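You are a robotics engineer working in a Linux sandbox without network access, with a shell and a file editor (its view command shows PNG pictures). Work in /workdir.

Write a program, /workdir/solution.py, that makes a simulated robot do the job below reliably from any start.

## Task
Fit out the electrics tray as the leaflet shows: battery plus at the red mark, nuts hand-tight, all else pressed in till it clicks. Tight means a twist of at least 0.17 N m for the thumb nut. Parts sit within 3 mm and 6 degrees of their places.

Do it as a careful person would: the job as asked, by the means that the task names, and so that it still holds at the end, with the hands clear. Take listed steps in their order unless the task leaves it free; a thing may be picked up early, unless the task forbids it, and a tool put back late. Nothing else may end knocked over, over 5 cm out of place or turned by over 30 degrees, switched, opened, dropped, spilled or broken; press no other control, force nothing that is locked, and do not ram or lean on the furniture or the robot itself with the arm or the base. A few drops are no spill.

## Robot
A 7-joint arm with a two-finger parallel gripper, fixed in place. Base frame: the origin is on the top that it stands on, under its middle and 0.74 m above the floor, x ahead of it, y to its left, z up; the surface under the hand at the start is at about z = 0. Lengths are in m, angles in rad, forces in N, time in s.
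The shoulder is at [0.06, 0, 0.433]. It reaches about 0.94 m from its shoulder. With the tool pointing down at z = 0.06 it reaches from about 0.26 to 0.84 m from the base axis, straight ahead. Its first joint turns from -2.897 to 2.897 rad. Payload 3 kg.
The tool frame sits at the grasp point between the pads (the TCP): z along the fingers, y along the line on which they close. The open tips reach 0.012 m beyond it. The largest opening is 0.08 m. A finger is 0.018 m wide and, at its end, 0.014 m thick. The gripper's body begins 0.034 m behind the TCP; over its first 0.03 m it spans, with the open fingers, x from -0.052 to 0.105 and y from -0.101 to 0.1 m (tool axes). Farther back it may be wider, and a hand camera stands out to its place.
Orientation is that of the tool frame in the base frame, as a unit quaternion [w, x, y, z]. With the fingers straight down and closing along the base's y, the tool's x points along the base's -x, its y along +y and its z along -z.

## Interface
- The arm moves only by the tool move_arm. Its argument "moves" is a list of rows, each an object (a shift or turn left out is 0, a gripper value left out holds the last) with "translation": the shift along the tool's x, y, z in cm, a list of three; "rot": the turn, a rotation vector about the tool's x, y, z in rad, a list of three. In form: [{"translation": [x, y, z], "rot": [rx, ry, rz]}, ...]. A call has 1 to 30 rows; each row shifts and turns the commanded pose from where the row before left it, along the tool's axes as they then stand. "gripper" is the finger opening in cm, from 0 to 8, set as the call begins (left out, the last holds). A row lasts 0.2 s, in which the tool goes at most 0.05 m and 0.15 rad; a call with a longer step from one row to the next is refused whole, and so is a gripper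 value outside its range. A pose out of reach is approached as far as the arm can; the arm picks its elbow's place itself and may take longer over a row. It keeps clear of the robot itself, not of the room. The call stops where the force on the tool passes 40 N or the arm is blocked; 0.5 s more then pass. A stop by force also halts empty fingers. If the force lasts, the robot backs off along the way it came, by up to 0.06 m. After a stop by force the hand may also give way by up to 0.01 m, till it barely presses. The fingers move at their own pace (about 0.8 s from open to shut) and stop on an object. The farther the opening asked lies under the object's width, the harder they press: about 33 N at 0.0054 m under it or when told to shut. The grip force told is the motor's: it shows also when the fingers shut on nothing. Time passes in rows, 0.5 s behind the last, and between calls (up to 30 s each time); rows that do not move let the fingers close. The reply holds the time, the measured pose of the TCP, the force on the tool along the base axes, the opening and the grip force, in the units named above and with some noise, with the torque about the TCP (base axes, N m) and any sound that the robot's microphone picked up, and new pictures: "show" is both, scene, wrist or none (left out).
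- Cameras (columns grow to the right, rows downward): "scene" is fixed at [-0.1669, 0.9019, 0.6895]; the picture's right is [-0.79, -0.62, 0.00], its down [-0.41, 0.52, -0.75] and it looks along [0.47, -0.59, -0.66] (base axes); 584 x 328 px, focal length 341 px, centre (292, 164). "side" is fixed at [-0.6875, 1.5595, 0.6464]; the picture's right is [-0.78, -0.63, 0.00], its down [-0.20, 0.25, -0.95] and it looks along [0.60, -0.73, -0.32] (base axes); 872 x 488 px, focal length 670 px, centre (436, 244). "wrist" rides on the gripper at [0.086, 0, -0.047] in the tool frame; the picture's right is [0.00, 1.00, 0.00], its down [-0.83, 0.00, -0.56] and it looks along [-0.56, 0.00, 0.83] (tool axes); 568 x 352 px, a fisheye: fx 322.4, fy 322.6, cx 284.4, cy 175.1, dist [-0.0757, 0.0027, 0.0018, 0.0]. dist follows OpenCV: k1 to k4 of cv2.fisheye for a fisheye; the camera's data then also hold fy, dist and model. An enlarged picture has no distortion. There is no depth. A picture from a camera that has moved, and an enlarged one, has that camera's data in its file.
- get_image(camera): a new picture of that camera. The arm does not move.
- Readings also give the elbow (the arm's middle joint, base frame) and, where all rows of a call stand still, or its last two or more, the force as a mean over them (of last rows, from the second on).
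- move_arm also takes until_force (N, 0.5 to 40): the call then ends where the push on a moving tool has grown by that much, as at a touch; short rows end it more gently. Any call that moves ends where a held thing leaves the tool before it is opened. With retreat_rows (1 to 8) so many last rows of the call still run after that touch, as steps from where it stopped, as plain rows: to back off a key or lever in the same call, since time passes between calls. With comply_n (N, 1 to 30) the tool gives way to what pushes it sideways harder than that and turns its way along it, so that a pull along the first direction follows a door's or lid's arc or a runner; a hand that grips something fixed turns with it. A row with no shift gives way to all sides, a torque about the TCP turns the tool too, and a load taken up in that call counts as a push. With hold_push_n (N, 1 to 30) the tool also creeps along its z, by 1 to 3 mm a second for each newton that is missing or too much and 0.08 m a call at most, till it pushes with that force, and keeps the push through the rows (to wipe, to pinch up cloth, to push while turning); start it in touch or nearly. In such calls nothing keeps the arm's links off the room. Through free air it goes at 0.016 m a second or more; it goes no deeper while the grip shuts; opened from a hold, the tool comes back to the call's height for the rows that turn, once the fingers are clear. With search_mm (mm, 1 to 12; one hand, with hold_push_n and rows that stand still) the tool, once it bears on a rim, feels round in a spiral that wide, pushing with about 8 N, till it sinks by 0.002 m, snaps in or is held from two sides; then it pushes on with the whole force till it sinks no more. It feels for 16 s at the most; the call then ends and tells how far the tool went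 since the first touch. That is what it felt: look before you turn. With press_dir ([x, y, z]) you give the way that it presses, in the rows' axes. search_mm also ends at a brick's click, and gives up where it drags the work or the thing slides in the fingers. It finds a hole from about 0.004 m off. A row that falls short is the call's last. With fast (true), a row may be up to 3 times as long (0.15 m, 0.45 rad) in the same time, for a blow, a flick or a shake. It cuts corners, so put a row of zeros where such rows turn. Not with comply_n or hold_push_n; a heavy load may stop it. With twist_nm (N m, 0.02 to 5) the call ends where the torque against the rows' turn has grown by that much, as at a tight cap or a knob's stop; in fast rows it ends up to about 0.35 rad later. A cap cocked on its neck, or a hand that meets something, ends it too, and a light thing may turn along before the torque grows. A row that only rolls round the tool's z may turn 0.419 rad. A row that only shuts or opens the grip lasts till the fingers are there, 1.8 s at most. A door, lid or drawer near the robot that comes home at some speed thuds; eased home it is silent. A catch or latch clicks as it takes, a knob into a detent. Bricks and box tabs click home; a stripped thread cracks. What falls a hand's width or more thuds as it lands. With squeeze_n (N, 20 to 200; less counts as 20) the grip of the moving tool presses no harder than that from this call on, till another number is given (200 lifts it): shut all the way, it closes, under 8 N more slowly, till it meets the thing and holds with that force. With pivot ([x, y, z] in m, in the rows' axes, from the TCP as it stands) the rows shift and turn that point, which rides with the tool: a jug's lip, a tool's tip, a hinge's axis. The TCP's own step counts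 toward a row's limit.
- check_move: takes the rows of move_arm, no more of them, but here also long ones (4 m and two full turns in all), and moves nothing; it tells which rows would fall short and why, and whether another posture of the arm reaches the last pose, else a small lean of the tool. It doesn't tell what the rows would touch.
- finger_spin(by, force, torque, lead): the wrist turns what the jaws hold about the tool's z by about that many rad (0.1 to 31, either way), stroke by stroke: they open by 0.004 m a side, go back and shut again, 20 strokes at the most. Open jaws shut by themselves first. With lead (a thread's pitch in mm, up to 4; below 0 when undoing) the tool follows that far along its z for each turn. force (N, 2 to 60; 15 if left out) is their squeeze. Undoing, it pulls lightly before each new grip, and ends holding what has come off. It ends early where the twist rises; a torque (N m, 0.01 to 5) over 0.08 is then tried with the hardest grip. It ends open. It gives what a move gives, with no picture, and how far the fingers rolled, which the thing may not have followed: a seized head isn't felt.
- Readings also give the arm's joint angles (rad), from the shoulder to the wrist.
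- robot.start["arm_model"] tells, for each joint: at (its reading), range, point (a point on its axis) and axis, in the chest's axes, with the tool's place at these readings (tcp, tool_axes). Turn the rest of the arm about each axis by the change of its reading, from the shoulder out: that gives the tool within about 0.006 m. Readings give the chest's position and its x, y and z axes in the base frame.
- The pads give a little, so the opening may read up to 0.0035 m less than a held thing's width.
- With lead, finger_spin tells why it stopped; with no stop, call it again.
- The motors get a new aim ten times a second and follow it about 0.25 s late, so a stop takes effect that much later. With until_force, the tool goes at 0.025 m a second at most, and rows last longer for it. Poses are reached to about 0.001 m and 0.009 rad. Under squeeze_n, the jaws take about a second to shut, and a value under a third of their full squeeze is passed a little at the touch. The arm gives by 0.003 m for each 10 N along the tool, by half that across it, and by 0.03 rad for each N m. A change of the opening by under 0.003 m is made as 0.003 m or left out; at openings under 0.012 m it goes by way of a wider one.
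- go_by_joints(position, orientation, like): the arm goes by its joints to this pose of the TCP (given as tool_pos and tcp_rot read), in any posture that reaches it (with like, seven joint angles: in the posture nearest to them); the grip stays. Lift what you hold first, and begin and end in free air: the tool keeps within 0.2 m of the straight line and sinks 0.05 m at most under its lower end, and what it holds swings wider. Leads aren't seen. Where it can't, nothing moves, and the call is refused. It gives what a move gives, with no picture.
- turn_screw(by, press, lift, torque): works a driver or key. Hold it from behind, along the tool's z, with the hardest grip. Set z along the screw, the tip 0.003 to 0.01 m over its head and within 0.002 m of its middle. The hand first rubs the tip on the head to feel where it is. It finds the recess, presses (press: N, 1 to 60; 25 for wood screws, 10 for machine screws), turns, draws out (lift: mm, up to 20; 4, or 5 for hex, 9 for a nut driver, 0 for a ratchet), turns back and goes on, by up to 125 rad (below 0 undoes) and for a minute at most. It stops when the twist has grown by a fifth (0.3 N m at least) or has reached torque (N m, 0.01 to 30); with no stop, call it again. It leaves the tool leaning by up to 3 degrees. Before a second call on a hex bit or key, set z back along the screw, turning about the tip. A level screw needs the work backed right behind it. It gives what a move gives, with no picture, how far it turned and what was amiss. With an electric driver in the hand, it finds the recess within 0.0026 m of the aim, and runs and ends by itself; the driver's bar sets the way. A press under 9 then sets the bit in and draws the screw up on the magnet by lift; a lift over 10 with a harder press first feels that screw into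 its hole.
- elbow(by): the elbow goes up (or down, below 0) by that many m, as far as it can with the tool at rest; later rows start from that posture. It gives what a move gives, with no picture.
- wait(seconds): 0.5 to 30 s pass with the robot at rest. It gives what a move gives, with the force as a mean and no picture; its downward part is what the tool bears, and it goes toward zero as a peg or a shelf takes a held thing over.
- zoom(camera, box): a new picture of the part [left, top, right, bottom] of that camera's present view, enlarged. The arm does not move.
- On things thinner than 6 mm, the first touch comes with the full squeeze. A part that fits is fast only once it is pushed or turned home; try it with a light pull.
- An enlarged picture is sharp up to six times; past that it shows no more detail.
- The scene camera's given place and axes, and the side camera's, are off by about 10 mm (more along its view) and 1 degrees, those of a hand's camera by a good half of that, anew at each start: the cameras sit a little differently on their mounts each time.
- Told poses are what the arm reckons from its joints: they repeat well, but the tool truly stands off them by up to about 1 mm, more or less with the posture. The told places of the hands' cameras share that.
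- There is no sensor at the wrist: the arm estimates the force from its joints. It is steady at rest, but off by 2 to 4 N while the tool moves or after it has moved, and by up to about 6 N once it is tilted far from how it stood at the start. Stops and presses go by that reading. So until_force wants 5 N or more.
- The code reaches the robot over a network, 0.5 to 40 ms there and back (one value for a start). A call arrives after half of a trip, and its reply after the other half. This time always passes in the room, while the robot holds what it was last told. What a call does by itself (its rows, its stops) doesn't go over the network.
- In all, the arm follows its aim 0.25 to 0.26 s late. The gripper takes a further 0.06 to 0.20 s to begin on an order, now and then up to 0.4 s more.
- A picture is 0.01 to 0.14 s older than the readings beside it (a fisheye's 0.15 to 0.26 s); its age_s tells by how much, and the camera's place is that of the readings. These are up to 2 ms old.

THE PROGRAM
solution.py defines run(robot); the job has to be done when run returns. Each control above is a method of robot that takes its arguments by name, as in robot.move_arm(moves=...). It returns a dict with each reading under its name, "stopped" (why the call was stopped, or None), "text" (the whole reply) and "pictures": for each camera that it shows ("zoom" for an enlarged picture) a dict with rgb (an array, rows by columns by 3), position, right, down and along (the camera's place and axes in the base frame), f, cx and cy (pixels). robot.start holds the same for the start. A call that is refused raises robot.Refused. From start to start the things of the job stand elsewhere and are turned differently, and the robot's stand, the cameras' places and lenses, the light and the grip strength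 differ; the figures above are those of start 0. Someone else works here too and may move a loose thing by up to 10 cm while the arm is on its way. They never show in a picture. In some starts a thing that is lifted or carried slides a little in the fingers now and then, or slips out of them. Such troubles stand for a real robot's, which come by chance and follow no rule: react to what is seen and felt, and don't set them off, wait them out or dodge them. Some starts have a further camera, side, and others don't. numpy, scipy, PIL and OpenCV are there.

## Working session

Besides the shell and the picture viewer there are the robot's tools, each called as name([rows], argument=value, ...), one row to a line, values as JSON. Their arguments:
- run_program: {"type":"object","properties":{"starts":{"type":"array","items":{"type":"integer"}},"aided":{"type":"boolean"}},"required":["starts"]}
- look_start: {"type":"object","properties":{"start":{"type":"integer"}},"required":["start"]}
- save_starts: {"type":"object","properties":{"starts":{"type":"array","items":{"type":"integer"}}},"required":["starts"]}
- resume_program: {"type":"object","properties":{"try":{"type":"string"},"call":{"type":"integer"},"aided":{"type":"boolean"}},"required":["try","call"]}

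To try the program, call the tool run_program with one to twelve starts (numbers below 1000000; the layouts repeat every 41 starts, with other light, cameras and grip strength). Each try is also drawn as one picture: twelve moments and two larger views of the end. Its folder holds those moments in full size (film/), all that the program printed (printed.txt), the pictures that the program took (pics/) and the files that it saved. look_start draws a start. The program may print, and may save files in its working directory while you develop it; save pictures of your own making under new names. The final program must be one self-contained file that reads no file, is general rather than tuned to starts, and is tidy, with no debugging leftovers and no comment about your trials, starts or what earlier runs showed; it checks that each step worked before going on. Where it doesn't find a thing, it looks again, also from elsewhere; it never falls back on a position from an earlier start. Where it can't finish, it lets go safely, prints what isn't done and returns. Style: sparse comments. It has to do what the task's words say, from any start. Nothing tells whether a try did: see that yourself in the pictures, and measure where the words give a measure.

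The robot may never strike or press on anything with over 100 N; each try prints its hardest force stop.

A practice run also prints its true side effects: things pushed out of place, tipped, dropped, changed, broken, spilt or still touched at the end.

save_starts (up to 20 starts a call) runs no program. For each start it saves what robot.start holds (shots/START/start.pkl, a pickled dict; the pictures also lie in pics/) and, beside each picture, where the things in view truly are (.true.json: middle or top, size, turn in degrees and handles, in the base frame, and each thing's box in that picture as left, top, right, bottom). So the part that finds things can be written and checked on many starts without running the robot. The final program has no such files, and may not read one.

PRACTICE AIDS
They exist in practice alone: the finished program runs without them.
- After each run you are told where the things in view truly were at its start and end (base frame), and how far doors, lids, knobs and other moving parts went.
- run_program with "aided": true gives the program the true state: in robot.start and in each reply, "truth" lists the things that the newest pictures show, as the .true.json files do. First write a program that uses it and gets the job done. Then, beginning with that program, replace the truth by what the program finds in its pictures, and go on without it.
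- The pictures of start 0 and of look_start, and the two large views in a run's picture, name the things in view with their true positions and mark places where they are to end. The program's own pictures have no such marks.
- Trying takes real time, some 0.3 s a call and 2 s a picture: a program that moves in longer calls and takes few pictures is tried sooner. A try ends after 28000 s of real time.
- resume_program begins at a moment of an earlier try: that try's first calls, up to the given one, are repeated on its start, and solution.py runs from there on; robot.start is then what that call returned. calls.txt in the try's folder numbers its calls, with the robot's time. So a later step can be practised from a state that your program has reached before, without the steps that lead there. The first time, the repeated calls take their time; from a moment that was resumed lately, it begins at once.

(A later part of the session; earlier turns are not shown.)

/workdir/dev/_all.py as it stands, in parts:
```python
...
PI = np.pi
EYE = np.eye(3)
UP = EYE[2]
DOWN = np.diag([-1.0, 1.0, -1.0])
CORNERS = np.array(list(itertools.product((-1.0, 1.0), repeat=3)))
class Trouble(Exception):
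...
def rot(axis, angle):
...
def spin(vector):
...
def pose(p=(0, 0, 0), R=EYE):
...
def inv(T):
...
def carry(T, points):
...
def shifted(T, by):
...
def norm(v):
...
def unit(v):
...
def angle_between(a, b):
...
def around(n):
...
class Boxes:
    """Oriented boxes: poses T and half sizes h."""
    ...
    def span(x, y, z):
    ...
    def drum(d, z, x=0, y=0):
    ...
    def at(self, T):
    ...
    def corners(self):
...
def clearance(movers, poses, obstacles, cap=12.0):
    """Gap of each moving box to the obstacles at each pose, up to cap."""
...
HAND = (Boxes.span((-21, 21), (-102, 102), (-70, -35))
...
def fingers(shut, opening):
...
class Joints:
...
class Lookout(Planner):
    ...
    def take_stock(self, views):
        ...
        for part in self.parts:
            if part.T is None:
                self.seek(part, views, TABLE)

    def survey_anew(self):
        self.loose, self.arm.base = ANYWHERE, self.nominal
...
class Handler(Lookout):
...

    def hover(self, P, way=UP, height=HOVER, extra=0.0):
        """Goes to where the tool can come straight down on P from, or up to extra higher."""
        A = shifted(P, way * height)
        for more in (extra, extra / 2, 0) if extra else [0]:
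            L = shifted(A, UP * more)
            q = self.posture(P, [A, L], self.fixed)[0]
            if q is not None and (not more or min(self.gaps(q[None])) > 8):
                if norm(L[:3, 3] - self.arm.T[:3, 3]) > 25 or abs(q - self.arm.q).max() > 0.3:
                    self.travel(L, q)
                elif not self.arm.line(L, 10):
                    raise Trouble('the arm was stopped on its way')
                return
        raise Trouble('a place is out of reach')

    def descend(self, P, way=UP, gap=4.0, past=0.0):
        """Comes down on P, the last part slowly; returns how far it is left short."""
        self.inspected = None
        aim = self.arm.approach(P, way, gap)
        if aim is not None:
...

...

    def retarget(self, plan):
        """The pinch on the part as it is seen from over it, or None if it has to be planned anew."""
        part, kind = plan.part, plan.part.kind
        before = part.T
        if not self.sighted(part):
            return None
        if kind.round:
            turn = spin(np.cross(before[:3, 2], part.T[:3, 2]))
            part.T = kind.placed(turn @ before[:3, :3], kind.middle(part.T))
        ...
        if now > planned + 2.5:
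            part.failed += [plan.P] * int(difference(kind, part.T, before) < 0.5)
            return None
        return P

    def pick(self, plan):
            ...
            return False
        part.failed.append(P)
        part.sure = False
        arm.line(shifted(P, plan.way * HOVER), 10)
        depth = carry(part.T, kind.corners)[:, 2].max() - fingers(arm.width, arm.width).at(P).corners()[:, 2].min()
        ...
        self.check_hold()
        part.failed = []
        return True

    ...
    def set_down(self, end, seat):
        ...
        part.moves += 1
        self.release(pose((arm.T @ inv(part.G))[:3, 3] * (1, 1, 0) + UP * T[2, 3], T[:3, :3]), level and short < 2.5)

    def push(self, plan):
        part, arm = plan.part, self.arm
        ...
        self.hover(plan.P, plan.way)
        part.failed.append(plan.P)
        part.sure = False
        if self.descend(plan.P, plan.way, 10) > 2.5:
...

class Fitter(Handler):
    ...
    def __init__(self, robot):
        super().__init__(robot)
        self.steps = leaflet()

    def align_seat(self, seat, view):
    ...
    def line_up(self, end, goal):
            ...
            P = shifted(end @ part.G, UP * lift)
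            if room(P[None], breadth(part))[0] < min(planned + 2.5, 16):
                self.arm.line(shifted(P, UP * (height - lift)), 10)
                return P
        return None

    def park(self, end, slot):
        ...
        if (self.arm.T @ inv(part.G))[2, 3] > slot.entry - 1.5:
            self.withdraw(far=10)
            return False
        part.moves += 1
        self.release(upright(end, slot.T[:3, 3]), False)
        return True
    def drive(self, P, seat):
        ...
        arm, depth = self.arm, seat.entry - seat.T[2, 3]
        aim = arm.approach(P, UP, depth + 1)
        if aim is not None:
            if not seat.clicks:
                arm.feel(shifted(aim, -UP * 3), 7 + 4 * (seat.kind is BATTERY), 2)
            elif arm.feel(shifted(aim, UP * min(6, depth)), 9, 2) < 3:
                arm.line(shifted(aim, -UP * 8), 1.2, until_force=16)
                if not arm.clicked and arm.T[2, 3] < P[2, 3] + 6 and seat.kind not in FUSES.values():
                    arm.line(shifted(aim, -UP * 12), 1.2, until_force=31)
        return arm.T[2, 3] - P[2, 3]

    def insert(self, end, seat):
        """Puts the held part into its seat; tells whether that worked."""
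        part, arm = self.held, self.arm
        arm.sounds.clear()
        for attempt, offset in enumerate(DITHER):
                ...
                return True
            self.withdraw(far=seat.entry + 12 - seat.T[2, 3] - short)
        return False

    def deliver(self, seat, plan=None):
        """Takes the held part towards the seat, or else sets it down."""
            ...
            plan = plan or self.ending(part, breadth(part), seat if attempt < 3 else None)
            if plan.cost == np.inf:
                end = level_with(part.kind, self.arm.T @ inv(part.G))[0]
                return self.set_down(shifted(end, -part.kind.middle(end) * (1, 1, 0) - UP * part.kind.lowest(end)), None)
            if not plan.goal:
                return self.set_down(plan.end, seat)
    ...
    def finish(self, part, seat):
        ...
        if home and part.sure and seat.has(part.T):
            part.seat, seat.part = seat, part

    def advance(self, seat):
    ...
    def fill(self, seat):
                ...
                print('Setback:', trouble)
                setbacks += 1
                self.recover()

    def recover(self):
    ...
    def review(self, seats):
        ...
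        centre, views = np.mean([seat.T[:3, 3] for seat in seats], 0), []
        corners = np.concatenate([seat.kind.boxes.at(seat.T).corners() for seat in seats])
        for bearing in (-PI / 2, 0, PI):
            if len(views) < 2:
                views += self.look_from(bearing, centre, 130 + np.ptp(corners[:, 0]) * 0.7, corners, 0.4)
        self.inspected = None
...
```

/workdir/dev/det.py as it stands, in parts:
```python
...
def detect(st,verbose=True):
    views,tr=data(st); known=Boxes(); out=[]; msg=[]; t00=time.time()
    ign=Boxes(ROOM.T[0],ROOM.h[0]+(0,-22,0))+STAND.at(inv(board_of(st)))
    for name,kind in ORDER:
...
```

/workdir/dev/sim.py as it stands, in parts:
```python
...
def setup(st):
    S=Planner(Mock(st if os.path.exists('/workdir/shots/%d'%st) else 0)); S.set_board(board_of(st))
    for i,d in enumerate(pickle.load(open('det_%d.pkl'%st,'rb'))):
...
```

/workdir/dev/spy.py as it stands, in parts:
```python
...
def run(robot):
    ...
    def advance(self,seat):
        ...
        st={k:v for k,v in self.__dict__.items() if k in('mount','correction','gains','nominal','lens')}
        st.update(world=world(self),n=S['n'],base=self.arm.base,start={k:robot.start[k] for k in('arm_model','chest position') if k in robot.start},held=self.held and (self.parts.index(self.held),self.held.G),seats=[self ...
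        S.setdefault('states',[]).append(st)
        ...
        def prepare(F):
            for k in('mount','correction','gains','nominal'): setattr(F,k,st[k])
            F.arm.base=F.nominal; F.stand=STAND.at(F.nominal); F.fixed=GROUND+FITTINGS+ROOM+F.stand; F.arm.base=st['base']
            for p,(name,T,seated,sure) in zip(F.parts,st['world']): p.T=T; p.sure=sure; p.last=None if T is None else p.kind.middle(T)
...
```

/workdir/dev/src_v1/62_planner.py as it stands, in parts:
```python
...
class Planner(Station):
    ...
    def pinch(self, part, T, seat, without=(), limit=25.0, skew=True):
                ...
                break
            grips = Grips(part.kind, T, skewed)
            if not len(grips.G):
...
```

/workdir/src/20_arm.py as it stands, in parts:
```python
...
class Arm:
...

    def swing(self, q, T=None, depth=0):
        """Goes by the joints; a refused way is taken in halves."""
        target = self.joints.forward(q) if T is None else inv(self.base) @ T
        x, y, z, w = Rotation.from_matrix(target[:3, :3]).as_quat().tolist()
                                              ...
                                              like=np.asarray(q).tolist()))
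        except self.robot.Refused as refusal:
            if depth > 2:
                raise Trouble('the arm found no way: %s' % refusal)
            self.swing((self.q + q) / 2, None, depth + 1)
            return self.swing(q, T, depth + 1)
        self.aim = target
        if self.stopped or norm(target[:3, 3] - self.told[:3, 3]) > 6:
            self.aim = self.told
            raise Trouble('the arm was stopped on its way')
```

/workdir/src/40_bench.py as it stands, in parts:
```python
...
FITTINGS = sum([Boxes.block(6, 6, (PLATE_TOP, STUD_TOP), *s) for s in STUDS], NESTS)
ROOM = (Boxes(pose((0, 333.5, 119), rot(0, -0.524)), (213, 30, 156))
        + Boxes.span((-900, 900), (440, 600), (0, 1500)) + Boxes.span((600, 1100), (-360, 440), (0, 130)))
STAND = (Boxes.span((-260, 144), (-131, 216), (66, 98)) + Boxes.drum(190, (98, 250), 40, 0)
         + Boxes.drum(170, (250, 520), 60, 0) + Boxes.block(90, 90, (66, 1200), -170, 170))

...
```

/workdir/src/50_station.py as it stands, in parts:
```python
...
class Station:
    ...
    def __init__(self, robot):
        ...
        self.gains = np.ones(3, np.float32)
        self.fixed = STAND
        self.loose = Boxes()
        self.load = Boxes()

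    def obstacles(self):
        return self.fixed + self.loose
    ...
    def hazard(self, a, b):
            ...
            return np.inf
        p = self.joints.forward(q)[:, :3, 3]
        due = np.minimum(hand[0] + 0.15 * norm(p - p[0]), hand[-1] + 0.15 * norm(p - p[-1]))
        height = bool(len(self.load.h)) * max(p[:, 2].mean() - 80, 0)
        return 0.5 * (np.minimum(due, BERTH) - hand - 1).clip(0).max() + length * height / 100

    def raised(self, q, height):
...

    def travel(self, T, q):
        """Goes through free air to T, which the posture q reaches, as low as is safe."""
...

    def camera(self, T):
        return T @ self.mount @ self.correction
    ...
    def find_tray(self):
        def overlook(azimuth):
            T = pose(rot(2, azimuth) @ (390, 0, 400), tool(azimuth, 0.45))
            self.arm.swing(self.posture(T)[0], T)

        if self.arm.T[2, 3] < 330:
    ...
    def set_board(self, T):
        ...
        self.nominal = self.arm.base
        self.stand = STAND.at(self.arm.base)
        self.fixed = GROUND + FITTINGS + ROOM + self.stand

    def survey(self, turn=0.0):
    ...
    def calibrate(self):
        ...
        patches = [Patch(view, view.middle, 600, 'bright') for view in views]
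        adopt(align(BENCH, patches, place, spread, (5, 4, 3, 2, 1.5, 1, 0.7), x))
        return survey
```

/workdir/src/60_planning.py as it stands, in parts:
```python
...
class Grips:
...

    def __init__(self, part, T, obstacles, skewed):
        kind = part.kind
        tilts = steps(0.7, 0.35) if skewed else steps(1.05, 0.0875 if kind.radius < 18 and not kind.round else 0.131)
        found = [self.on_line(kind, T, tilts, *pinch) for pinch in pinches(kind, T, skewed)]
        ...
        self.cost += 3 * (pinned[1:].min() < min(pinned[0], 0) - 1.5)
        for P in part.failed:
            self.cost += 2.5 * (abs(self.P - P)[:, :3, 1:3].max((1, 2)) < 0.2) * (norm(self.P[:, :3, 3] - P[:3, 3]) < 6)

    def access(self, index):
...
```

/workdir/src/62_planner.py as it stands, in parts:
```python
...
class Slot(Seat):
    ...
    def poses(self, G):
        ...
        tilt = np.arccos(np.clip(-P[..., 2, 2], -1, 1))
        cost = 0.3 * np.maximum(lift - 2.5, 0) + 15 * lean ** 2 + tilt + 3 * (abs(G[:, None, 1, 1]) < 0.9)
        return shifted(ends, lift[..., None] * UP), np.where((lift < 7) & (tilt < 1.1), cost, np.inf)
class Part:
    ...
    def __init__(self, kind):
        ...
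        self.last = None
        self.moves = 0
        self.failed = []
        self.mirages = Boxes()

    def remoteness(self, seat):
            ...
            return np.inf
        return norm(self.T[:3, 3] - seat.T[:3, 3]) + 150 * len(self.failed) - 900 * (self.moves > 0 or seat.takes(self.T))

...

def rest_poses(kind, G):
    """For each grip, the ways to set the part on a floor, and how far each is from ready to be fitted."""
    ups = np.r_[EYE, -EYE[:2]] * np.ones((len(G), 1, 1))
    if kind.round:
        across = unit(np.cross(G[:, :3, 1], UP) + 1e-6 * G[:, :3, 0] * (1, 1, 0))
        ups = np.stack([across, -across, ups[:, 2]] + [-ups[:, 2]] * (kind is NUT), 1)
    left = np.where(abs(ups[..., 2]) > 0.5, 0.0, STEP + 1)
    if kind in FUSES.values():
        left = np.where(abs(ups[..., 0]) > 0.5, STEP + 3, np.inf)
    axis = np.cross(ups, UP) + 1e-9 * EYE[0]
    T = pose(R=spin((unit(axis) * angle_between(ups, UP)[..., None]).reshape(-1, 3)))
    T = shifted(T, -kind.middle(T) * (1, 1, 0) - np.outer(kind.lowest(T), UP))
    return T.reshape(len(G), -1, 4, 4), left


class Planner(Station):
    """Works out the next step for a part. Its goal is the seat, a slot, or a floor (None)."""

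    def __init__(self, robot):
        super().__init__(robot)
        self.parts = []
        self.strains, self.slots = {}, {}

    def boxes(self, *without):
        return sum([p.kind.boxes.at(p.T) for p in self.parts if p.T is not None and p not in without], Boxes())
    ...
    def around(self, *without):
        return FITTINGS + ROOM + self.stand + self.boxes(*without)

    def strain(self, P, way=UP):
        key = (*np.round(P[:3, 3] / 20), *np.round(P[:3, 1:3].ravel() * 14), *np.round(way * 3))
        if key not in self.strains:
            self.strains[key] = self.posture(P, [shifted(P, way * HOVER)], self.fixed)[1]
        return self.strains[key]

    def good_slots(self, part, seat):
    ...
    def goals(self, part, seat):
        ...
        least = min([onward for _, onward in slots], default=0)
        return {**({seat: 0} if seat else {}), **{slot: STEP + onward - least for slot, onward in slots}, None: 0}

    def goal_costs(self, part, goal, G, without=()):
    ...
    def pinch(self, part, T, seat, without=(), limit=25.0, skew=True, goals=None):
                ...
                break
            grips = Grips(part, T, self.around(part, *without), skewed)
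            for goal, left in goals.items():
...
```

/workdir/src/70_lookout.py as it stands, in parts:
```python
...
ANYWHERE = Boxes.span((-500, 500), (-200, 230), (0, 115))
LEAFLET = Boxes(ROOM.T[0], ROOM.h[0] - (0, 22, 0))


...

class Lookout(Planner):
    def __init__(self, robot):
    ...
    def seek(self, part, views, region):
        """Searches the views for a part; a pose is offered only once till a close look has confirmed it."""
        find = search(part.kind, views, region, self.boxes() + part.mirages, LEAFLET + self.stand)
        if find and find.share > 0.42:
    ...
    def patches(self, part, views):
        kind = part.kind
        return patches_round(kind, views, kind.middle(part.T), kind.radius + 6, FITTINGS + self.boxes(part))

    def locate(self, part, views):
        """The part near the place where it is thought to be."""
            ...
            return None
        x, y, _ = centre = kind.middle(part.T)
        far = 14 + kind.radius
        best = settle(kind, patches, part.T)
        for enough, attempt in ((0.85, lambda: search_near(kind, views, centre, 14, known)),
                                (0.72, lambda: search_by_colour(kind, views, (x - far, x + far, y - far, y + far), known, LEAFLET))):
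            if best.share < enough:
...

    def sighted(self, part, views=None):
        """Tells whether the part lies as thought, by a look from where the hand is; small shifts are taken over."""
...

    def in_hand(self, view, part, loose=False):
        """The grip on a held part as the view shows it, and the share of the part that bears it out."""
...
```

```bash
cd /workdir/dev; export OMP_NUM_THREADS=1 OPENBLAS_NUM_THREADS=1; cat > t52.py <<'E'
from st import *
np.set_printoptions(precision=2,suppress=True,linewidth=200)
F=state('038_start13',346); seat=F.steps[0][-1]
part=[p for p in F.parts if p.kind is seat.kind][0]
plan=F.next_step(part,seat); F.arm.width=F.opening(plan.P, plan.width, plan.way, F.around(part)); print(F.arm.width,plan.way)
A=shifted(plan.P,plan.way*HOVER); q=F.posture(plan.P,[A,A],F.fixed)[0]
print(F.arm.q,q,F.gaps(np.array([F.arm.q,q])))
stops=np.array([F.arm.q,q]); so=F.stopovers(stops)
for s in so: print(s,(F.arm.base@F.joints.forward(s))[:3,3].round(),'%.1f %.1f'%(F.hazard(stops[0],s),F.hazard(s,stops[1])))
for h in (0,10,20,30,40,60): print(h,clearance(fingers(F.arm.width,F.arm.width)+HAND,shifted(plan.P,UP*h),F.obstacles(),22).round(0),clearance(HAND,shifted(plan.P,UP*h),F.stand,22).round(0))
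E
python3 t52.py
```

```text
36.8 [0. 0. 1.]
[ 0.33  0.55  0.02  2.43 -0.01  0.16 -0.44] [-0.49  0.6  -0.    2.91  0.   -0.36  0.16] (array([10.85,  7.12]), array([22., 22.]))
[-0.49 -0.45  0.    2.4   0.    1.1   0.16] [212. 169. 490.] 2.5 inf
[-0.49 -0.45  0.    2.4   0.   -0.36  0.16] [182. 267. 772.] inf inf
[-0.49  0.    0.    2.1   0.    1.1   0.16] [182. 265. 414.] 2.5 inf
[-0.49  0.    0.    2.1   0.   -0.36  0.16] [141. 402. 679.] inf inf
[-0.47  0.3  -0.    2.89  0.01 -0.05  0.17] [239.  66. 115.] inf inf
[-0.47 -0.41 -0.01  2.94 -0.01  0.61  0.19] [239.  66. 280.] 0.0 inf
[-0.47 -0.09 -0.01  2.96 -0.01  0.27  0.18] [239.  66. 200.] inf inf
[-0.46  0.14 -0.01  2.93  0.01  0.07  0.17] [239.  66. 150.] inf inf
[-0.1   0.02  0.03  2.81  0.01  0.31 -0.15] [ 91.  37. 200.] 1.2 inf
[-0.1  -0.25  0.03  2.8   0.02  0.59 -0.15] [ 91.  37. 280.] 0.5 inf
[-0.1  -0.48  0.03  2.69  0.02  0.92 -0.15] [ 91.  37. 380.] 2.4 inf
[-0.09  0.21  0.02  2.79  0.    0.14 -0.14] [ 91.  37. 150.] 6.6 inf
[-0.08  0.35  0.02  2.75 -0.    0.04 -0.14] [ 91.  37. 115.] inf inf
[-0.08 -0.45  0.    2.4  -0.   -0.1  -0.14] [-18. 173. 716.] 3.3 inf
[-0.08 -0.45  0.    2.4   0.    1.1  -0.14] [ 57.  85. 490.] 3.4 inf
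[-0.08  0.    0.    2.1  -0.   -0.1  -0.14] [-105.  274.  621.] inf inf
[-0.08  0.    0.    2.1   0.    1.1  -0.14] [ -8. 161. 415.] inf inf
[ 0.32 -0.18  0.04  2.41  0.02  0.9  -0.45] [-88. -49. 380.] 1.7 inf
[ 0.32  0.01  0.04  2.5   0.01  0.63 -0.45] [-88. -49. 280.] 1.5 inf
[ 0.32  0.21  0.03  2.51  0.01  0.41 -0.44] [-88. -49. 200.] 0.8 inf
[ 0.33  0.36  0.03  2.49 -0.    0.29 -0.44] [-88. -49. 150.] 1.0 inf
[ 0.33  0.46  0.02  2.46 -0.    0.21 -0.44] [-88. -49. 115.] 0.8 inf
[ 0.33 -0.45  0.    2.4  -0.01  0.16 -0.44] [-155.   -4.  658.] 1.8 inf
[ 0.33 -0.45  0.    2.4   0.    1.1  -0.44] [-50. -55. 490.] 1.7 inf
[ 0.33  0.    0.    2.1  -0.01  0.16 -0.44] [-267.   51.  563.] 2.9 inf
[ 0.33  0.    0.    2.1   0.    1.1  -0.44] [-141.  -11.  415.] 2.7 inf
0 [[ 2.  2.  6.  9.  8. 11. 11. 22. 22. 22. 22. 22.]] [[22. 22. 22. 22. 22. 22.]]
10 [[ 2.  4.  6. 11.  8. 11. 21. 22. 22. 22. 22. 22.]] [[22. 22. 22. 22. 22. 22.]]
20 [[ 7.  8.  6. 11. 16. 16. 22. 22. 22. 22. 22. 22.]] [[22. 22. 22. 22. 22. 22.]]
30 [[ 7. 12. 15. 15. 22. 22. 22. 22. 22. 22. 22. 22.]] [[22. 22. 22. 22. 22. 22.]]
40 [[ 7. 12. 22. 22. 22. 22. 22. 22. 22. 22. 22. 22.]] [[22. 22. 22. 22. 22. 22.]]
60 [[22. 22. 22. 22. 22. 22. 22. 22. 22. 22. 22. 22.]] [[22. 22. 22. 22. 22. 22.]]
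```

```bash
cd /workdir; cp -r src dev/src_v2a; python3 - <<'E'
import re
def sub(f,a,b,n=1):
    s=open('src/'+f).read(); assert s.count(a)>=1,(f,a); assert n!=1 or s.count(a)==1,(f,a,s.count(a)); open('src/'+f,'w').write(s.replace(a,b))
# ---- bench
sub('40_bench.py','''ROOM = (Boxes(pose((0, 333.5, 119), rot(0, -0.524)), (213, 30, 156))
        + Boxes.span((-900, 900), (440, 600), (0, 1500)) + Boxes.span((600, 1100), (-360, 440), (0, 130)))
STAND = (Boxes.span((-260, 144), (-131, 216), (66, 98)) + Boxes.drum(190, (98, 250), 40, 0)
''','''ROOM = Boxes.span((-900, 900), (440, 600), (0, 1500)) + Boxes.span((600, 1100), (-360, 440), (0, 130))
LEAN = rot(0, -0.524)
LEAFLET = Boxes.span((-213, 213), (0, 60), (-4, 310)).at(pose(R=LEAN))
LEAFLET_ANYWHERE = Boxes.span((-350, 350), (-55, 60), (-4, 320)).at(pose((0, 229, 0), LEAN))
STAND = (Boxes.span((-260, 148), (-135, 220), (66, 102)) + Boxes.drum(220, (98, 250), 40, 0)
''')
s=open('src/40_bench.py').read()
s+='''

def leaflet_in(views):
    """The room that the leaflet takes up, by its foot and its sides."""
    shape, foot, side, normal = Shape(8), 210 * EYE[0], 130 * LEAN[:, 2], -LEAN[:, 1]
    for a, b, out in ((-foot, foot, -LEAN[:, 2]), (foot, foot + side, EYE[0]), (-foot, side - foot, -EYE[0])):
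        shape.edge(a, b, normal, normal, out, shape.FLAT, True)
    patches = [Patch(view, view.middle, 600, 'bright', 1.0) for view in views]
    poses, shifts = pose((0, 215, 0), rot(2, steps(0.16, 0.02))), grid(steps(160, 4), steps(52, 4), [0])
    scores = sum(patch.sweep(shape, poses, shifts, 4) for patch in patches)
    i, j = np.unravel_index(scores.argmax(), scores.shape)
    T = fit(shape, patches, shifted(poses[i], shifts[j]), [4, 4, 1, 1e-5, 1e-5, 0.02], (5, 3, 2))
    good, due = support(shape, patches, T)
    return LEAFLET.at(T) if good > max(0.55 * due, 150) else LEAFLET_ANYWHERE
'''
open('src/40_bench.py','w').write(s)
# ---- arm
sub('20_arm.py','''    def swing(self, q, T=None, depth=0):
        """Goes by the joints; a refused way is taken in halves."""
''','''    def swing(self, q, T=None):
        """Goes by the joints; tells whether the robot took that way."""
''')
sub('20_arm.py','''        except self.robot.Refused as refusal:
            if depth > 2:
                raise Trouble('the arm found no way: %s' % refusal)
            self.swing((self.q + q) / 2, None, depth + 1)
            return self.swing(q, T, depth + 1)
''','''        except self.robot.Refused:
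            return False
''')
sub('20_arm.py','''            raise Trouble('the arm was stopped on its way')
''','''            raise Trouble('the arm was stopped on its way')
        return True
''')
# ---- station
sub('50_station.py','''        self.fixed = STAND
        self.loose = Boxes()
        self.load = Boxes()

''','''        self.fixed, self.leaflet = STAND, LEAFLET_ANYWHERE
        self.loose = Boxes()
        self.load = Boxes()

''')
sub('50_station.py','''        p = self.joints.forward(q)[:, :3, 3]
        due =''','''        p = self.joints.forward(q)[:, :3, 3]
        chord = np.linspace(p[0], p[-1], 20)
        if norm(p[:, None] - chord).min(1).max() > 170 or p[:, 2].min() < chord[:, 2].min() - 40:
            return np.inf
        due =''')
a=open('src/50_station.py').read()
i=a.index('    def travel('); j=a.index('    def camera(')
a=a[:i]+'''    def above(self, q):
        """The posture straight over q, as little higher as gives the hand room to swing, and how much higher it is."""
        ways, lifts = [q], (0, 10, 22, 36, 52, 70)
        for lift in lifts[1:]:
            up = self.joints.follow(ways[-1], shifted(self.joints.forward(q), UP * lift))
            if up is None or self.joints.slack(up) < 0.04:
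                break
            ways.append(up)
        room = np.minimum(*self.gaps(np.array(ways)))
        best = np.where(np.cumprod(room > min(room[0], 4) - 0.5), np.minimum(room, 10), -np.inf).argmax()
        return ways[best], lifts[best]

    def route(self, q, barred):
        """The postures on the way to q, which is as low as is safe and has none of the barred legs."""
        stops = np.array([self.arm.q, q])
        if barred or self.hazard(*stops) > 0.8:
            stops = np.r_[stops, self.stopovers(stops)]
        costs = abs(stops[:, None] - stops).max(-1) + 0.5
        for leg in barred:
            costs[np.ix_(*[abs(stops - end).max(1) < 0.2 for end in leg])] = np.inf
        known = set()
        while True:
            before = dijkstra(np.where(costs < np.inf, costs, 0), indices=0, return_predecessors=True)[1]
            if before[1] < 0:
                raise Trouble('there is no clear way to a place')
            way = [1]
            while way[0] != 0:
                way.insert(0, before[way[0]])
            legs = [leg for leg in zip(way, way[1:]) if leg not in known]
            if not legs:
                return stops[way[1:]]
            for i, j in legs:
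                costs[i, j] += self.hazard(stops[i], stops[j])
                known.add((i, j))

    def travel(self, T, q):
        """Goes through free air to T, which the posture q reaches."""
        rise, (q, lift), barred = self.above(self.arm.q)[1], self.above(q), []
        if rise:
            self.arm.nudge(UP * rise, 15)
        while len(barred) < 6:
            way = self.route(q, barred)
            for left, stop in zip(range(len(way))[::-1], way):
                if not self.arm.swing(stop, None if left else shifted(T, UP * lift)):
                    barred.append((self.arm.q, stop))
                    break
            else:
                if not lift or self.arm.line(T, 12):
                    return
                break
        raise Trouble('the arm found no way to a place')

'''+a[j:]
open('src/50_station.py','w').write(a)
sub('50_station.py','''            self.arm.swing(self.posture(T)[0], T)
''','''            self.travel(T, self.posture(T)[0])
''')
sub('50_station.py','''        self.stand = STAND.at(self.arm.base)
        self.fixed = GROUND + FITTINGS + ROOM + self.stand
''','''        self.furnish(self.leaflet)

    def furnish(self, leaflet):
        self.leaflet, stand = leaflet, STAND.at(self.nominal)
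        self.ignored = Boxes(leaflet.T, leaflet.h - (0, 22, 0)) + stand
        self.furniture = FITTINGS + ROOM + leaflet + stand
        self.fixed = GROUND + self.furniture
''')
sub('50_station.py','''(5, 4, 3, 2, 1.5, 1, 0.7), x))
''','''(5, 4, 3, 2, 1.5, 1, 0.7), x))
        self.furnish(leaflet_in(survey))
''')
# ---- planning
sub('60_planning.py','''    def __init__(self, part, T, obstacles, skewed):
        kind = part.kind
''','''    def __init__(self, kind, T, obstacles, skewed):
''')
sub('60_planning.py','''        for P in part.failed:
            self.cost += 2.5 * (abs(self.P - P)[:, :3, 1:3].max((1, 2)) < 0.2) * (norm(self.P[:, :3, 3] - P[:3, 3]) < 6)
''','')
# ---- planner
f='62_planner.py'
sub(f,'cost = 0.3 * np.maximum(lift - 2.5, 0) + 15','cost = 0.12 * np.maximum(lift - 2, 0) ** 2 + 15')
sub(f,'''        self.moves = 0
        self.failed = []
''','''        self.moves = self.setbacks = 0
''')
sub(f,'150 * len(self.failed) - 900','300 * self.setbacks - 900')
a=open('src/'+f).read()
i=a.index('def rest_poses('); j=a.index('class Planner(')
a=a[:i]+'''def rest_poses(kind, G):
    """For each grip, the ways to set the part on a floor, and how far each is from ready to be fitted.

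    The last way is to let go of it, fingers down, just over the floor."""
    ups = np.r_[EYE, -EYE] * np.ones((len(G), 1, 1))
    left = [STEP + 3, STEP + 6, 2 * STEP + 5] * 2 if kind in FUSES.values() else [STEP + 1, STEP + 1, 0] * 2
    left[-1] = 0 if kind is NUT else 2 * STEP + 5
    if kind.round:
        ups[:, 0] = unit(np.cross(G[:, :3, 1], UP) + 1e-6 * G[:, :3, 0] * (1, 1, 0))
        ups[:, 3] = -ups[:, 0]
        left[1] = left[4] = np.inf
    axis = np.cross(ups, UP) + 1e-9 * EYE[0]
    R = spin((unit(axis) * angle_between(ups, UP)[..., None]).reshape(-1, 3)).reshape(len(G), -1, 3, 3)
    T = pose(R=np.concatenate([R, DOWN @ inv(G)[:, None, :3, :3]], 1))
    T = shifted(T, -kind.middle(T) * (1, 1, 0) - kind.lowest(T)[..., None] * UP)
    T[:, -1, 2, 3] += np.maximum(TIP + 0.6 - (T[:, -1] @ G)[:, 2, 3], 0)
    return T, np.r_[left, 2 * STEP + 6]


'''+a[j:]
open('src/'+f,'w').write(a)
sub(f,'''        self.strains, self.slots = {}, {}
''','''        self.strains, self.slots = {}, {}
        self.failed = np.zeros((0, 4, 4))
''')
sub(f,'return FITTINGS + ROOM + self.stand + self.boxes(*without)','return self.furniture + self.boxes(*without)')
sub(f,'''    def strain(self, P, way=UP):
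        key''','''    def shun(self, P):
        self.failed = np.r_[self.failed, P[None]]

    def strain(self, P, way=UP):
        """The cost of a pose of the tool: for the arm's posture, and for being like one that has failed."""
        key''')
sub(f,'''        return self.strains[key]
''','''        unlike = (self.failed - P)[:, :3] / (0.5, 0.5, 0.5, 8)
        return self.strains[key] + 4 * np.exp(-(unlike ** 2).sum((1, 2))).sum()
''')
sub(f,'''        return {**({seat: 0} if seat else {}), **{slot: STEP + onward - least for slot, onward in slots}, None: 0}
''','''        slots = {slot: STEP + onward - least + 0.7 * part.moves for slot, onward in slots}
        return {**({seat: 3 - max(least, 3)} if seat else {}), **slots, None: 0}
''')
sub(f,'Grips(part, T,','Grips(part.kind, T,')
# ---- lookout
f='70_lookout.py'
sub(f,'''LEAFLET = Boxes(ROOM.T[0], ROOM.h[0] - (0, 22, 0))
''','')
sub(f,'LEAFLET + self.stand','self.ignored')
sub(f,'known, LEAFLET))','known, self.ignored))')
sub(f,'''class Lookout(Planner):''','''def slot_poses(kind, T):
    """The ways in which a fuse may lean, if it stands in a slot."""
    for x, y, foot, _ in SLOTS if kind in FUSES.values() and T[2, 2] > 0.8 else ():
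        if norm(kind.middle(T)[:2] - (x, y)) < 6:
            poses = pose((x, y, 7), rot(1, steps(1, 1 / 3) * (0.45 if foot == PLATE_TOP else 0.28))) @ pose(-7 * UP)
            return shifted(poses, np.outer(foot - kind.lowest(poses), UP))
    return []


class Lookout(Planner):''')
sub(f,'''        x, y, _ = centre = kind.middle(part.T)
        far = 14''','''        best = best_of(kind, [refine(kind, patches, T, True, 2.5, 0.3) for T in slot_poses(kind, part.T)], known)
        if best and best.share > 0.62:
            return best
        x, y, _ = centre = kind.middle(part.T)
        far = 14''')
sub(f,'''        kind = part.kind
        points = kind.middle(part.T) + CORNERS * (kind.radius + 20) * (1, 1, 0.4)
        patches = self.patches(part, views or [self.look(points, 0.3 + kind.radius / 400)])
''','''        kind = part.kind
        patches = self.patches(part, views or [self.glance(part)])
''')
sub(f,'''    def sighted(self''','''    def glance(self, part, also=()):
        points = part.kind.middle(part.T) + CORNERS * (part.kind.radius + 20) * (1, 1, 0.4)
        return self.look(np.r_[points, np.reshape(also, (-1, 3))], 0.3 + part.kind.radius / 400)

    def sighted(self''')
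sub(f,'''    def in_hand(self''','''    def seams(self):
        shape = Shape(1)
        for side in (-1, 1):
            start = np.array([9, side * (self.arm.width / 2 + 9.3), -2])
            shape.edge(start, start + 10 * UP, EYE[0], EYE[0], -side * EYE[1], shape.FLAT, True)
        return shape

    def play(self, view):
        """How far the pair of fingers stands off the tool's middle, by the seams behind their pads."""
        seams, hand = self.seams(), self.arm.T
        patch = Patch(view, hand[:3, 3], self.arm.width / 2 + 25, 'bright', 0.15)
        patch.blockers = Boxes()
        off, = align(seams, [patch], lambda x: [inv(view.T) @ hand @ pose(EYE[1] * x)], [1.5], (2, 1.2, 0.7))
        good, due = support(seams, [patch], hand @ pose(EYE[1] * off))
        return np.clip(off, -1.3, 1.3) * (good > max(0.65 * due, 6))

    def in_hand(self''')
E
sed -n 1,12p src/62_planner.py
```

```text
class Seat:
    """A place that takes a part from above. The part is clear of it while its foot is over entry."""

    def __init__(self, kind, x, y, foot, entry):
        self.kind, self.T, self.entry = kind, pose((x, y, foot)), entry
        self.clicks = kind not in (BATTERY, BAR, NUT)
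        self.part, self.clicked, self.tries = None, False, 0

    def poses(self, G):
        """For each grip, the poses in which to let go of the part, and their costs."""
```

```bash
cd /workdir; cat > dev/ed.py <<'E'
def sub(f,a,b,n=1):
    import glob
    p=glob.glob('/workdir/src/%s*'%f)[0]; s=open(p).read(); assert s.count(a)>=1,(f,a); assert n!=1 or s.count(a)==1,(f,a,s.count(a)); open(p,'w').write(s.replace(a,b))
def cut(f,a,b,new):
    import glob
    p=glob.glob('/workdir/src/%s*'%f)[0]; s=open(p).read(); assert s.count(a)==1,(f,a,s.count(a)); i=s.index(a); j=s.index(b,i+1) if b else len(s); open(p,'w').write(s[:i]+new+s[j:])
E
cd dev; python3 - <<'E'
from ed import *
f='80'
cut(f,'    def hover(','    def descend(','''    def hover(self, P, way=UP, height=HOVER, extra=0.0):
        """Goes to where the tool can come straight down on P from, or up to extra higher."""
        self.shun(P)
        A = shifted(P, way * height)
        for more in (extra, extra / 2, 0) if extra else [0]:
            L = shifted(A, UP * more)
            q = self.posture(P, [A, L], self.fixed)[0]
            if q is not None and (not more or min(self.gaps(q[None])) > 6):
                break
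        else:
            raise Trouble('a place is out of reach')
        if norm(L[:3, 3] - self.arm.T[:3, 3]) > 25 or abs(q - self.arm.q).max() > 0.3:
            self.travel(L, q)
        elif not self.arm.line(L, 10):
            raise Trouble('the arm was stopped on its way')
        self.failed = self.failed[:-1]

''')
cut(f,'    def retarget(','        if kind.round:','''    def retarget(self, plan):
        """The pinch on the part as it is seen from over it, or None if it has to be planned anew."""
        part, kind = plan.part, plan.part.kind
        before, tight = part.T, self.arm.width - plan.width < 8
        view = self.glance(part, carry(self.arm.T, 1.15 * self.seams().p) if tight else ())
        if not self.sighted(part, [view]):
            return None
''')
sub(f,'''            part.failed += [plan.P] * int(difference(kind, part.T, before) < 0.5)
            return None
        return P
''','''            if difference(kind, part.T, before) < 0.5:
                self.shun(plan.P)
            return None
        return shifted(P, -P[:3, 1] * self.play(view)) if tight else P
''')
sub(f,'''        part.failed.append(P)
        part.sure = False
''','''        self.shun(P)
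        part.sure = False
''')
sub(f,'''        part.failed = []
''','''        self.failed = self.failed[:-1]
''')
sub(f,'''        part.failed.append(plan.P)
''','''        self.shun(plan.P)
''')
sub(f,'''        self.release(pose((arm.T @ inv(part.G))[:3, 3] * (1, 1, 0) + UP * T[2, 3], T[:3, :3]), level and short < 2.5)
''','''        self.release(pose((arm.T @ inv(part.G))[:3, 3] * (1, 1, 0) + UP * T[2, 3], T[:3, :3]),
                     level and short < 2.5 and level_with(part.kind, T)[1] < 0.05)
''')
sub(f,'''            if room(P[None], breadth(part))[0] < min(planned + 2.5, 16):
                self.arm.line(shifted(P, UP * (height - lift)), 10)
                return P
        return None
''','''            if room(P[None], breadth(part))[0] < min(planned + 2.5, 16):
                self.arm.line(shifted(P, UP * (height - lift)), 10)
                return P
        return None
''')
sub(f,'''            self.withdraw(far=10)
            return False
''','''            self.withdraw(far=10)
            self.shun(P)
            return False
''')
cut(f,'        aim = arm.approach(P, UP, depth + 1)','    def insert(','''        aim = arm.approach(P, UP, depth + 1)
        self.check_hold()
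        if aim is not None and not seat.clicks:
            arm.feel(shifted(aim, -UP * 3), 7 + 4 * (seat.kind is BATTERY), 2)
        elif aim is not None and arm.feel(shifted(aim, UP * min(6, depth)), 9, 2) < 3:
            self.check_hold()
            arm.line(shifted(aim, -UP * 8), 1.2, until_force=16)
            if arm.clicked and arm.T[2, 3] > P[2, 3]:
                arm.line(shifted(aim, -UP * 8), 1.2, until_force=11)
            elif not arm.clicked and arm.T[2, 3] < P[2, 3] + 6 and seat.kind not in FUSES.values():
                arm.line(shifted(aim, -UP * 12), 1.2, until_force=31)
        return arm.T[2, 3] - P[2, 3]

''')
sub(f,'''            self.withdraw(far=seat.entry + 12 - seat.T[2, 3] - short)
        return False
''','''            self.withdraw(far=seat.entry + 12 - seat.T[2, 3] - short)
        self.shun(P)
        return False
''')
sub(f,'''            if plan.cost == np.inf:
                end = level_with(part.kind, self.arm.T @ inv(part.G))[0]
                return self.set_down(shifted(end, -part.kind.middle(end) * (1, 1, 0) - UP * part.kind.lowest(end)), None)
''','''            if plan.cost == np.inf:
                raise Trouble('there is no way to put down the ' + part.kind.name)
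''')
sub(f,'''            part.seat, seat.part = seat, part
''','''            part.seat, seat.part, self.failed = seat, part, self.failed[:0]
            if part.kind in FUSES.values():
                part.T = seat.T
''')
sub(f,'''        if part.T is None:
            return self.hunt(part)
        if not part.sure:
''','''        self.wanted = part
        if part.T is None:
            return self.hunt(part)
        if not part.sure:
''')
sub(f,'''        self.steps = leaflet()
''','''        self.steps, self.wanted = leaflet(), self.parts[0]
''')
sub(f,'''                setbacks += 1
''','''                setbacks += 1
                self.wanted.setbacks += 1
''')
sub(f,'''for seat in seats])
        for bearing''','''for seat in seats])
        points = centre + (corners - centre) + 20 * np.sign(corners - centre)
        for bearing''')
sub(f,'''np.ptp(corners[:, 0]) * 0.7, corners, 0.4)''','''np.ptp(points[:, 0]) * 0.6, points, 0.4)''')
sub(f,'points = centre + (corners - centre) + 20','points = corners + 20')
E
sed -i 's/F.stand=STAND.at(F.nominal); F.fixed=GROUND+FITTINGS+ROOM+F.stand;/F.furnish(Boxes(*st["leaflet"]) if "leaflet" in st else LEAFLET.at(pose((0,229,3))));/' spy.py st.py
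sed -i "s/st.update(world=world(self),/st.update(leaflet=(self.leaflet.T,self.leaflet.h),world=world(self),/" spy.py
cat > t46.py <<'E'
from dims import *
out={}
for s in range(41):
    views,truth=data(s); L=leaflet_in(views[-6:]); out[s]=(L.T,L.h); print(s,L.T[0,:3,3].round(),L.h[0,0],end=' | ')
pickle.dump(out,open('leaf.pkl','wb'))
E
export OMP_NUM_THREADS=1 OPENBLAS_NUM_THREADS=1; python3 t46.py
sed -i "s/S.set_board(board_of(st))$/S.set_board(board_of(st)); S.furnish(Boxes(*pickle.load(open('leaf.pkl','rb'))[st]))/" sim.py
sed -i "s/ign=Boxes(ROOM.T\[0\],ROOM.h\[0\]+(0,-22,0))/L=Boxes(*pickle.load(open('leaf.pkl','rb'))[st]); ign=Boxes(L.T,L.h-(0,22,0))/" det.py
cat > t53.py <<'E'
from mock import *
np.set_printoptions(precision=2,suppress=True,linewidth=170)
for k,ss in LAY.items():
    S=Station(Mock(0)); T=board_of(ss[0]); az=np.arctan2(T[1,3],T[0,3]); t0=time.time()
    P=pose(rot(2, az) @ (390, 0, 400), tool(az, 0.45)); S.travel(P,S.posture(P)[0])
    S.set_board(T); S.loose=ANYWHERE; out=[]; n=0
    for bearing in (-PI / 2, PI, PI / 2, 0, 2.4, -0.8, 0.8, -2.4):
        aside = rot(2, bearing)[:, 1] * 70 * (-1) ** n
        try: S.travel(*S.viewpoint(TRAY_MIDDLE + aside, 280, bearing, 0.45, 0.4)); n+=1; out.append('%.1f:%d'%(bearing,norm(S.camera(S.arm.T)[:3,3]-TRAY_MIDDLE)))
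        except Trouble as e: out.append('X')
        if n==4: break
    for x, bearing in ((-330, 0), (-330, PI), (0, PI), (0, 0), (330, PI), (330, 0)):
        try: S.travel(*S.viewpoint(np.array([x, 20.0, 10]), 400, bearing, 0.45)); out.append(str(S.camera(S.arm.T)[:3,3].round()))
        except Trouble as e: out.append('X '+str(e))
    print(k,*out,len(S.robot.log),'%.0fs'%(time.time()-t0))
E
python3 t53.py
```

```text
0 [  1. 308. 121.] 213.0 | 1 [ -3. 288. 122.] 213.0 | 2 [  2. 337. 120.] 213.0 | 3 [  0. 331. 121.] 213.0 | 4 [  1. 332. 120.] 213.0 | 5 [-59. 296. 121.] 213.0 | 6 [  0. 332. 121.] 213.0 | 7 [-20. 337. 119.] 213.0 | 8 [-21. 328. 121.] 213.0 | 9 [-38. 293. 120.] 213.0 | 10 [-11. 335. 122.] 213.0 | 11 [ -7. 324. 121.] 213.0 | 12 [  1. 332. 121.] 213.0 | 13 [-66. 321. 121.] 213.0 | 14 [-50. 313. 121.] 213.0 | 15 [-38. 327. 121.] 213.0 | 16 [  0. 331. 121.] 213.0 | 17 [ -0. 331. 121.] 213.0 | 18 [  0. 331. 121.] 213.0 | 19 [-75. 301. 121.] 213.0 | 20 [  0. 332. 121.] 213.0 | 21 [ 81. 330. 121.] 213.0 | 22 [  0. 332. 121.] 213.0 | 23 [  0. 332. 121.] 213.0 | 24 [  0. 332. 121.] 213.0 | 25 [  0. 332. 121.] 213.0 | 26 [-13. 335. 121.] 213.0 | 27 [  0. 332. 121.] 213.0 | 28 [-69. 319. 121.] 213.0 | 29 [  0. 332. 121.] 213.0 | 30 [  0. 332. 121.] 213.0 | 31 [ 21. 328. 121.] 213.0 | 32 [  0. 332. 121.] 213.0 | 33 [-18. 322. 121.] 213.0 | 34 [ 16. 334. 122.] 213.0 | 35 [  0. 332. 120.] 213.0 | 36 [-116.  325.  121.] 213.0 | 37 [  0. 332. 121.] 213.0 | 38 [  0. 332. 121.] 213.0 | 39 [ 28. 310. 121.] 213.0 | 40 [  0. 332. 121.] 213.0 | A -1.6:288 3.1:284 1.6:288 0.0:288 [-156.   20.  370.] [-504.   20.  370.] [-160.   88.  370.] [118.  20. 392.] [113.  20. 460.] [572.  20. 328.] 12 0s
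B -1.6:288 3.1:294 1.6:288 0.0:288 [-156.   20.  370.] [-448.   20.  392.] [-171.   55.  370.] [174.  20. 370.] [107. 114. 328.] [627.  80. 408.] 12 0s
C -1.6:288 3.1:294 1.6:288 0.0:288 [-156.   20.  370.] [-448.   20.  392.] [-160.   88.  370.] [174.  20. 370.] [ 88.  20. 328.] [547.  20. 460.] 11 0s
I -1.6:288 3.1:294 1.6:288 0.0:288 [-156.   20.  370.] [-504.   20.  370.] [-171.   55.  370.] [118.  20. 392.] [107. 114. 328.] [633.  20. 408.] 11 0s
D -1.6:288 3.1:294 1.6:288 0.0:288 [-156.   20.  370.] [-448.   20.  392.] [-171.   55.  370.] [174.  20. 370.] [117. -23. 460.] [547.  20. 460.] 11 0s
E -1.6:288 3.1:288 1.6:288 0.0:288 [-156.   20.  370.] [-504.   20.  370.] [-171.   55.  370.] [148.  20. 488.] [182.  20. 488.] [504.  20. 370.] 12 0s
F -1.6:288 3.1:288 1.6:288 0.0:288 [-156.   20.  370.] [-504.   20.  370.] [-160.   88.  370.] [118.  20. 392.] [117.  63. 460.] [572.  20. 328.] 13 0s
G -1.6:288 3.1:299 1.6:288 0.0:288 [-156.   20.  370.] [-504.   20.  370.] [-242.   20.  328.] [174.  20. 370.] [113.  20. 460.] [547.  20. 460.] 11 0s
H -1.6:288 3.1:284 1.6:288 0.0:288 [-156.   20.  370.] [-448.   20.  392.] [-160.   88.  370.] [174.  20. 370.] [113.  20. 460.] [572.  20. 328.] 11 0s
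```

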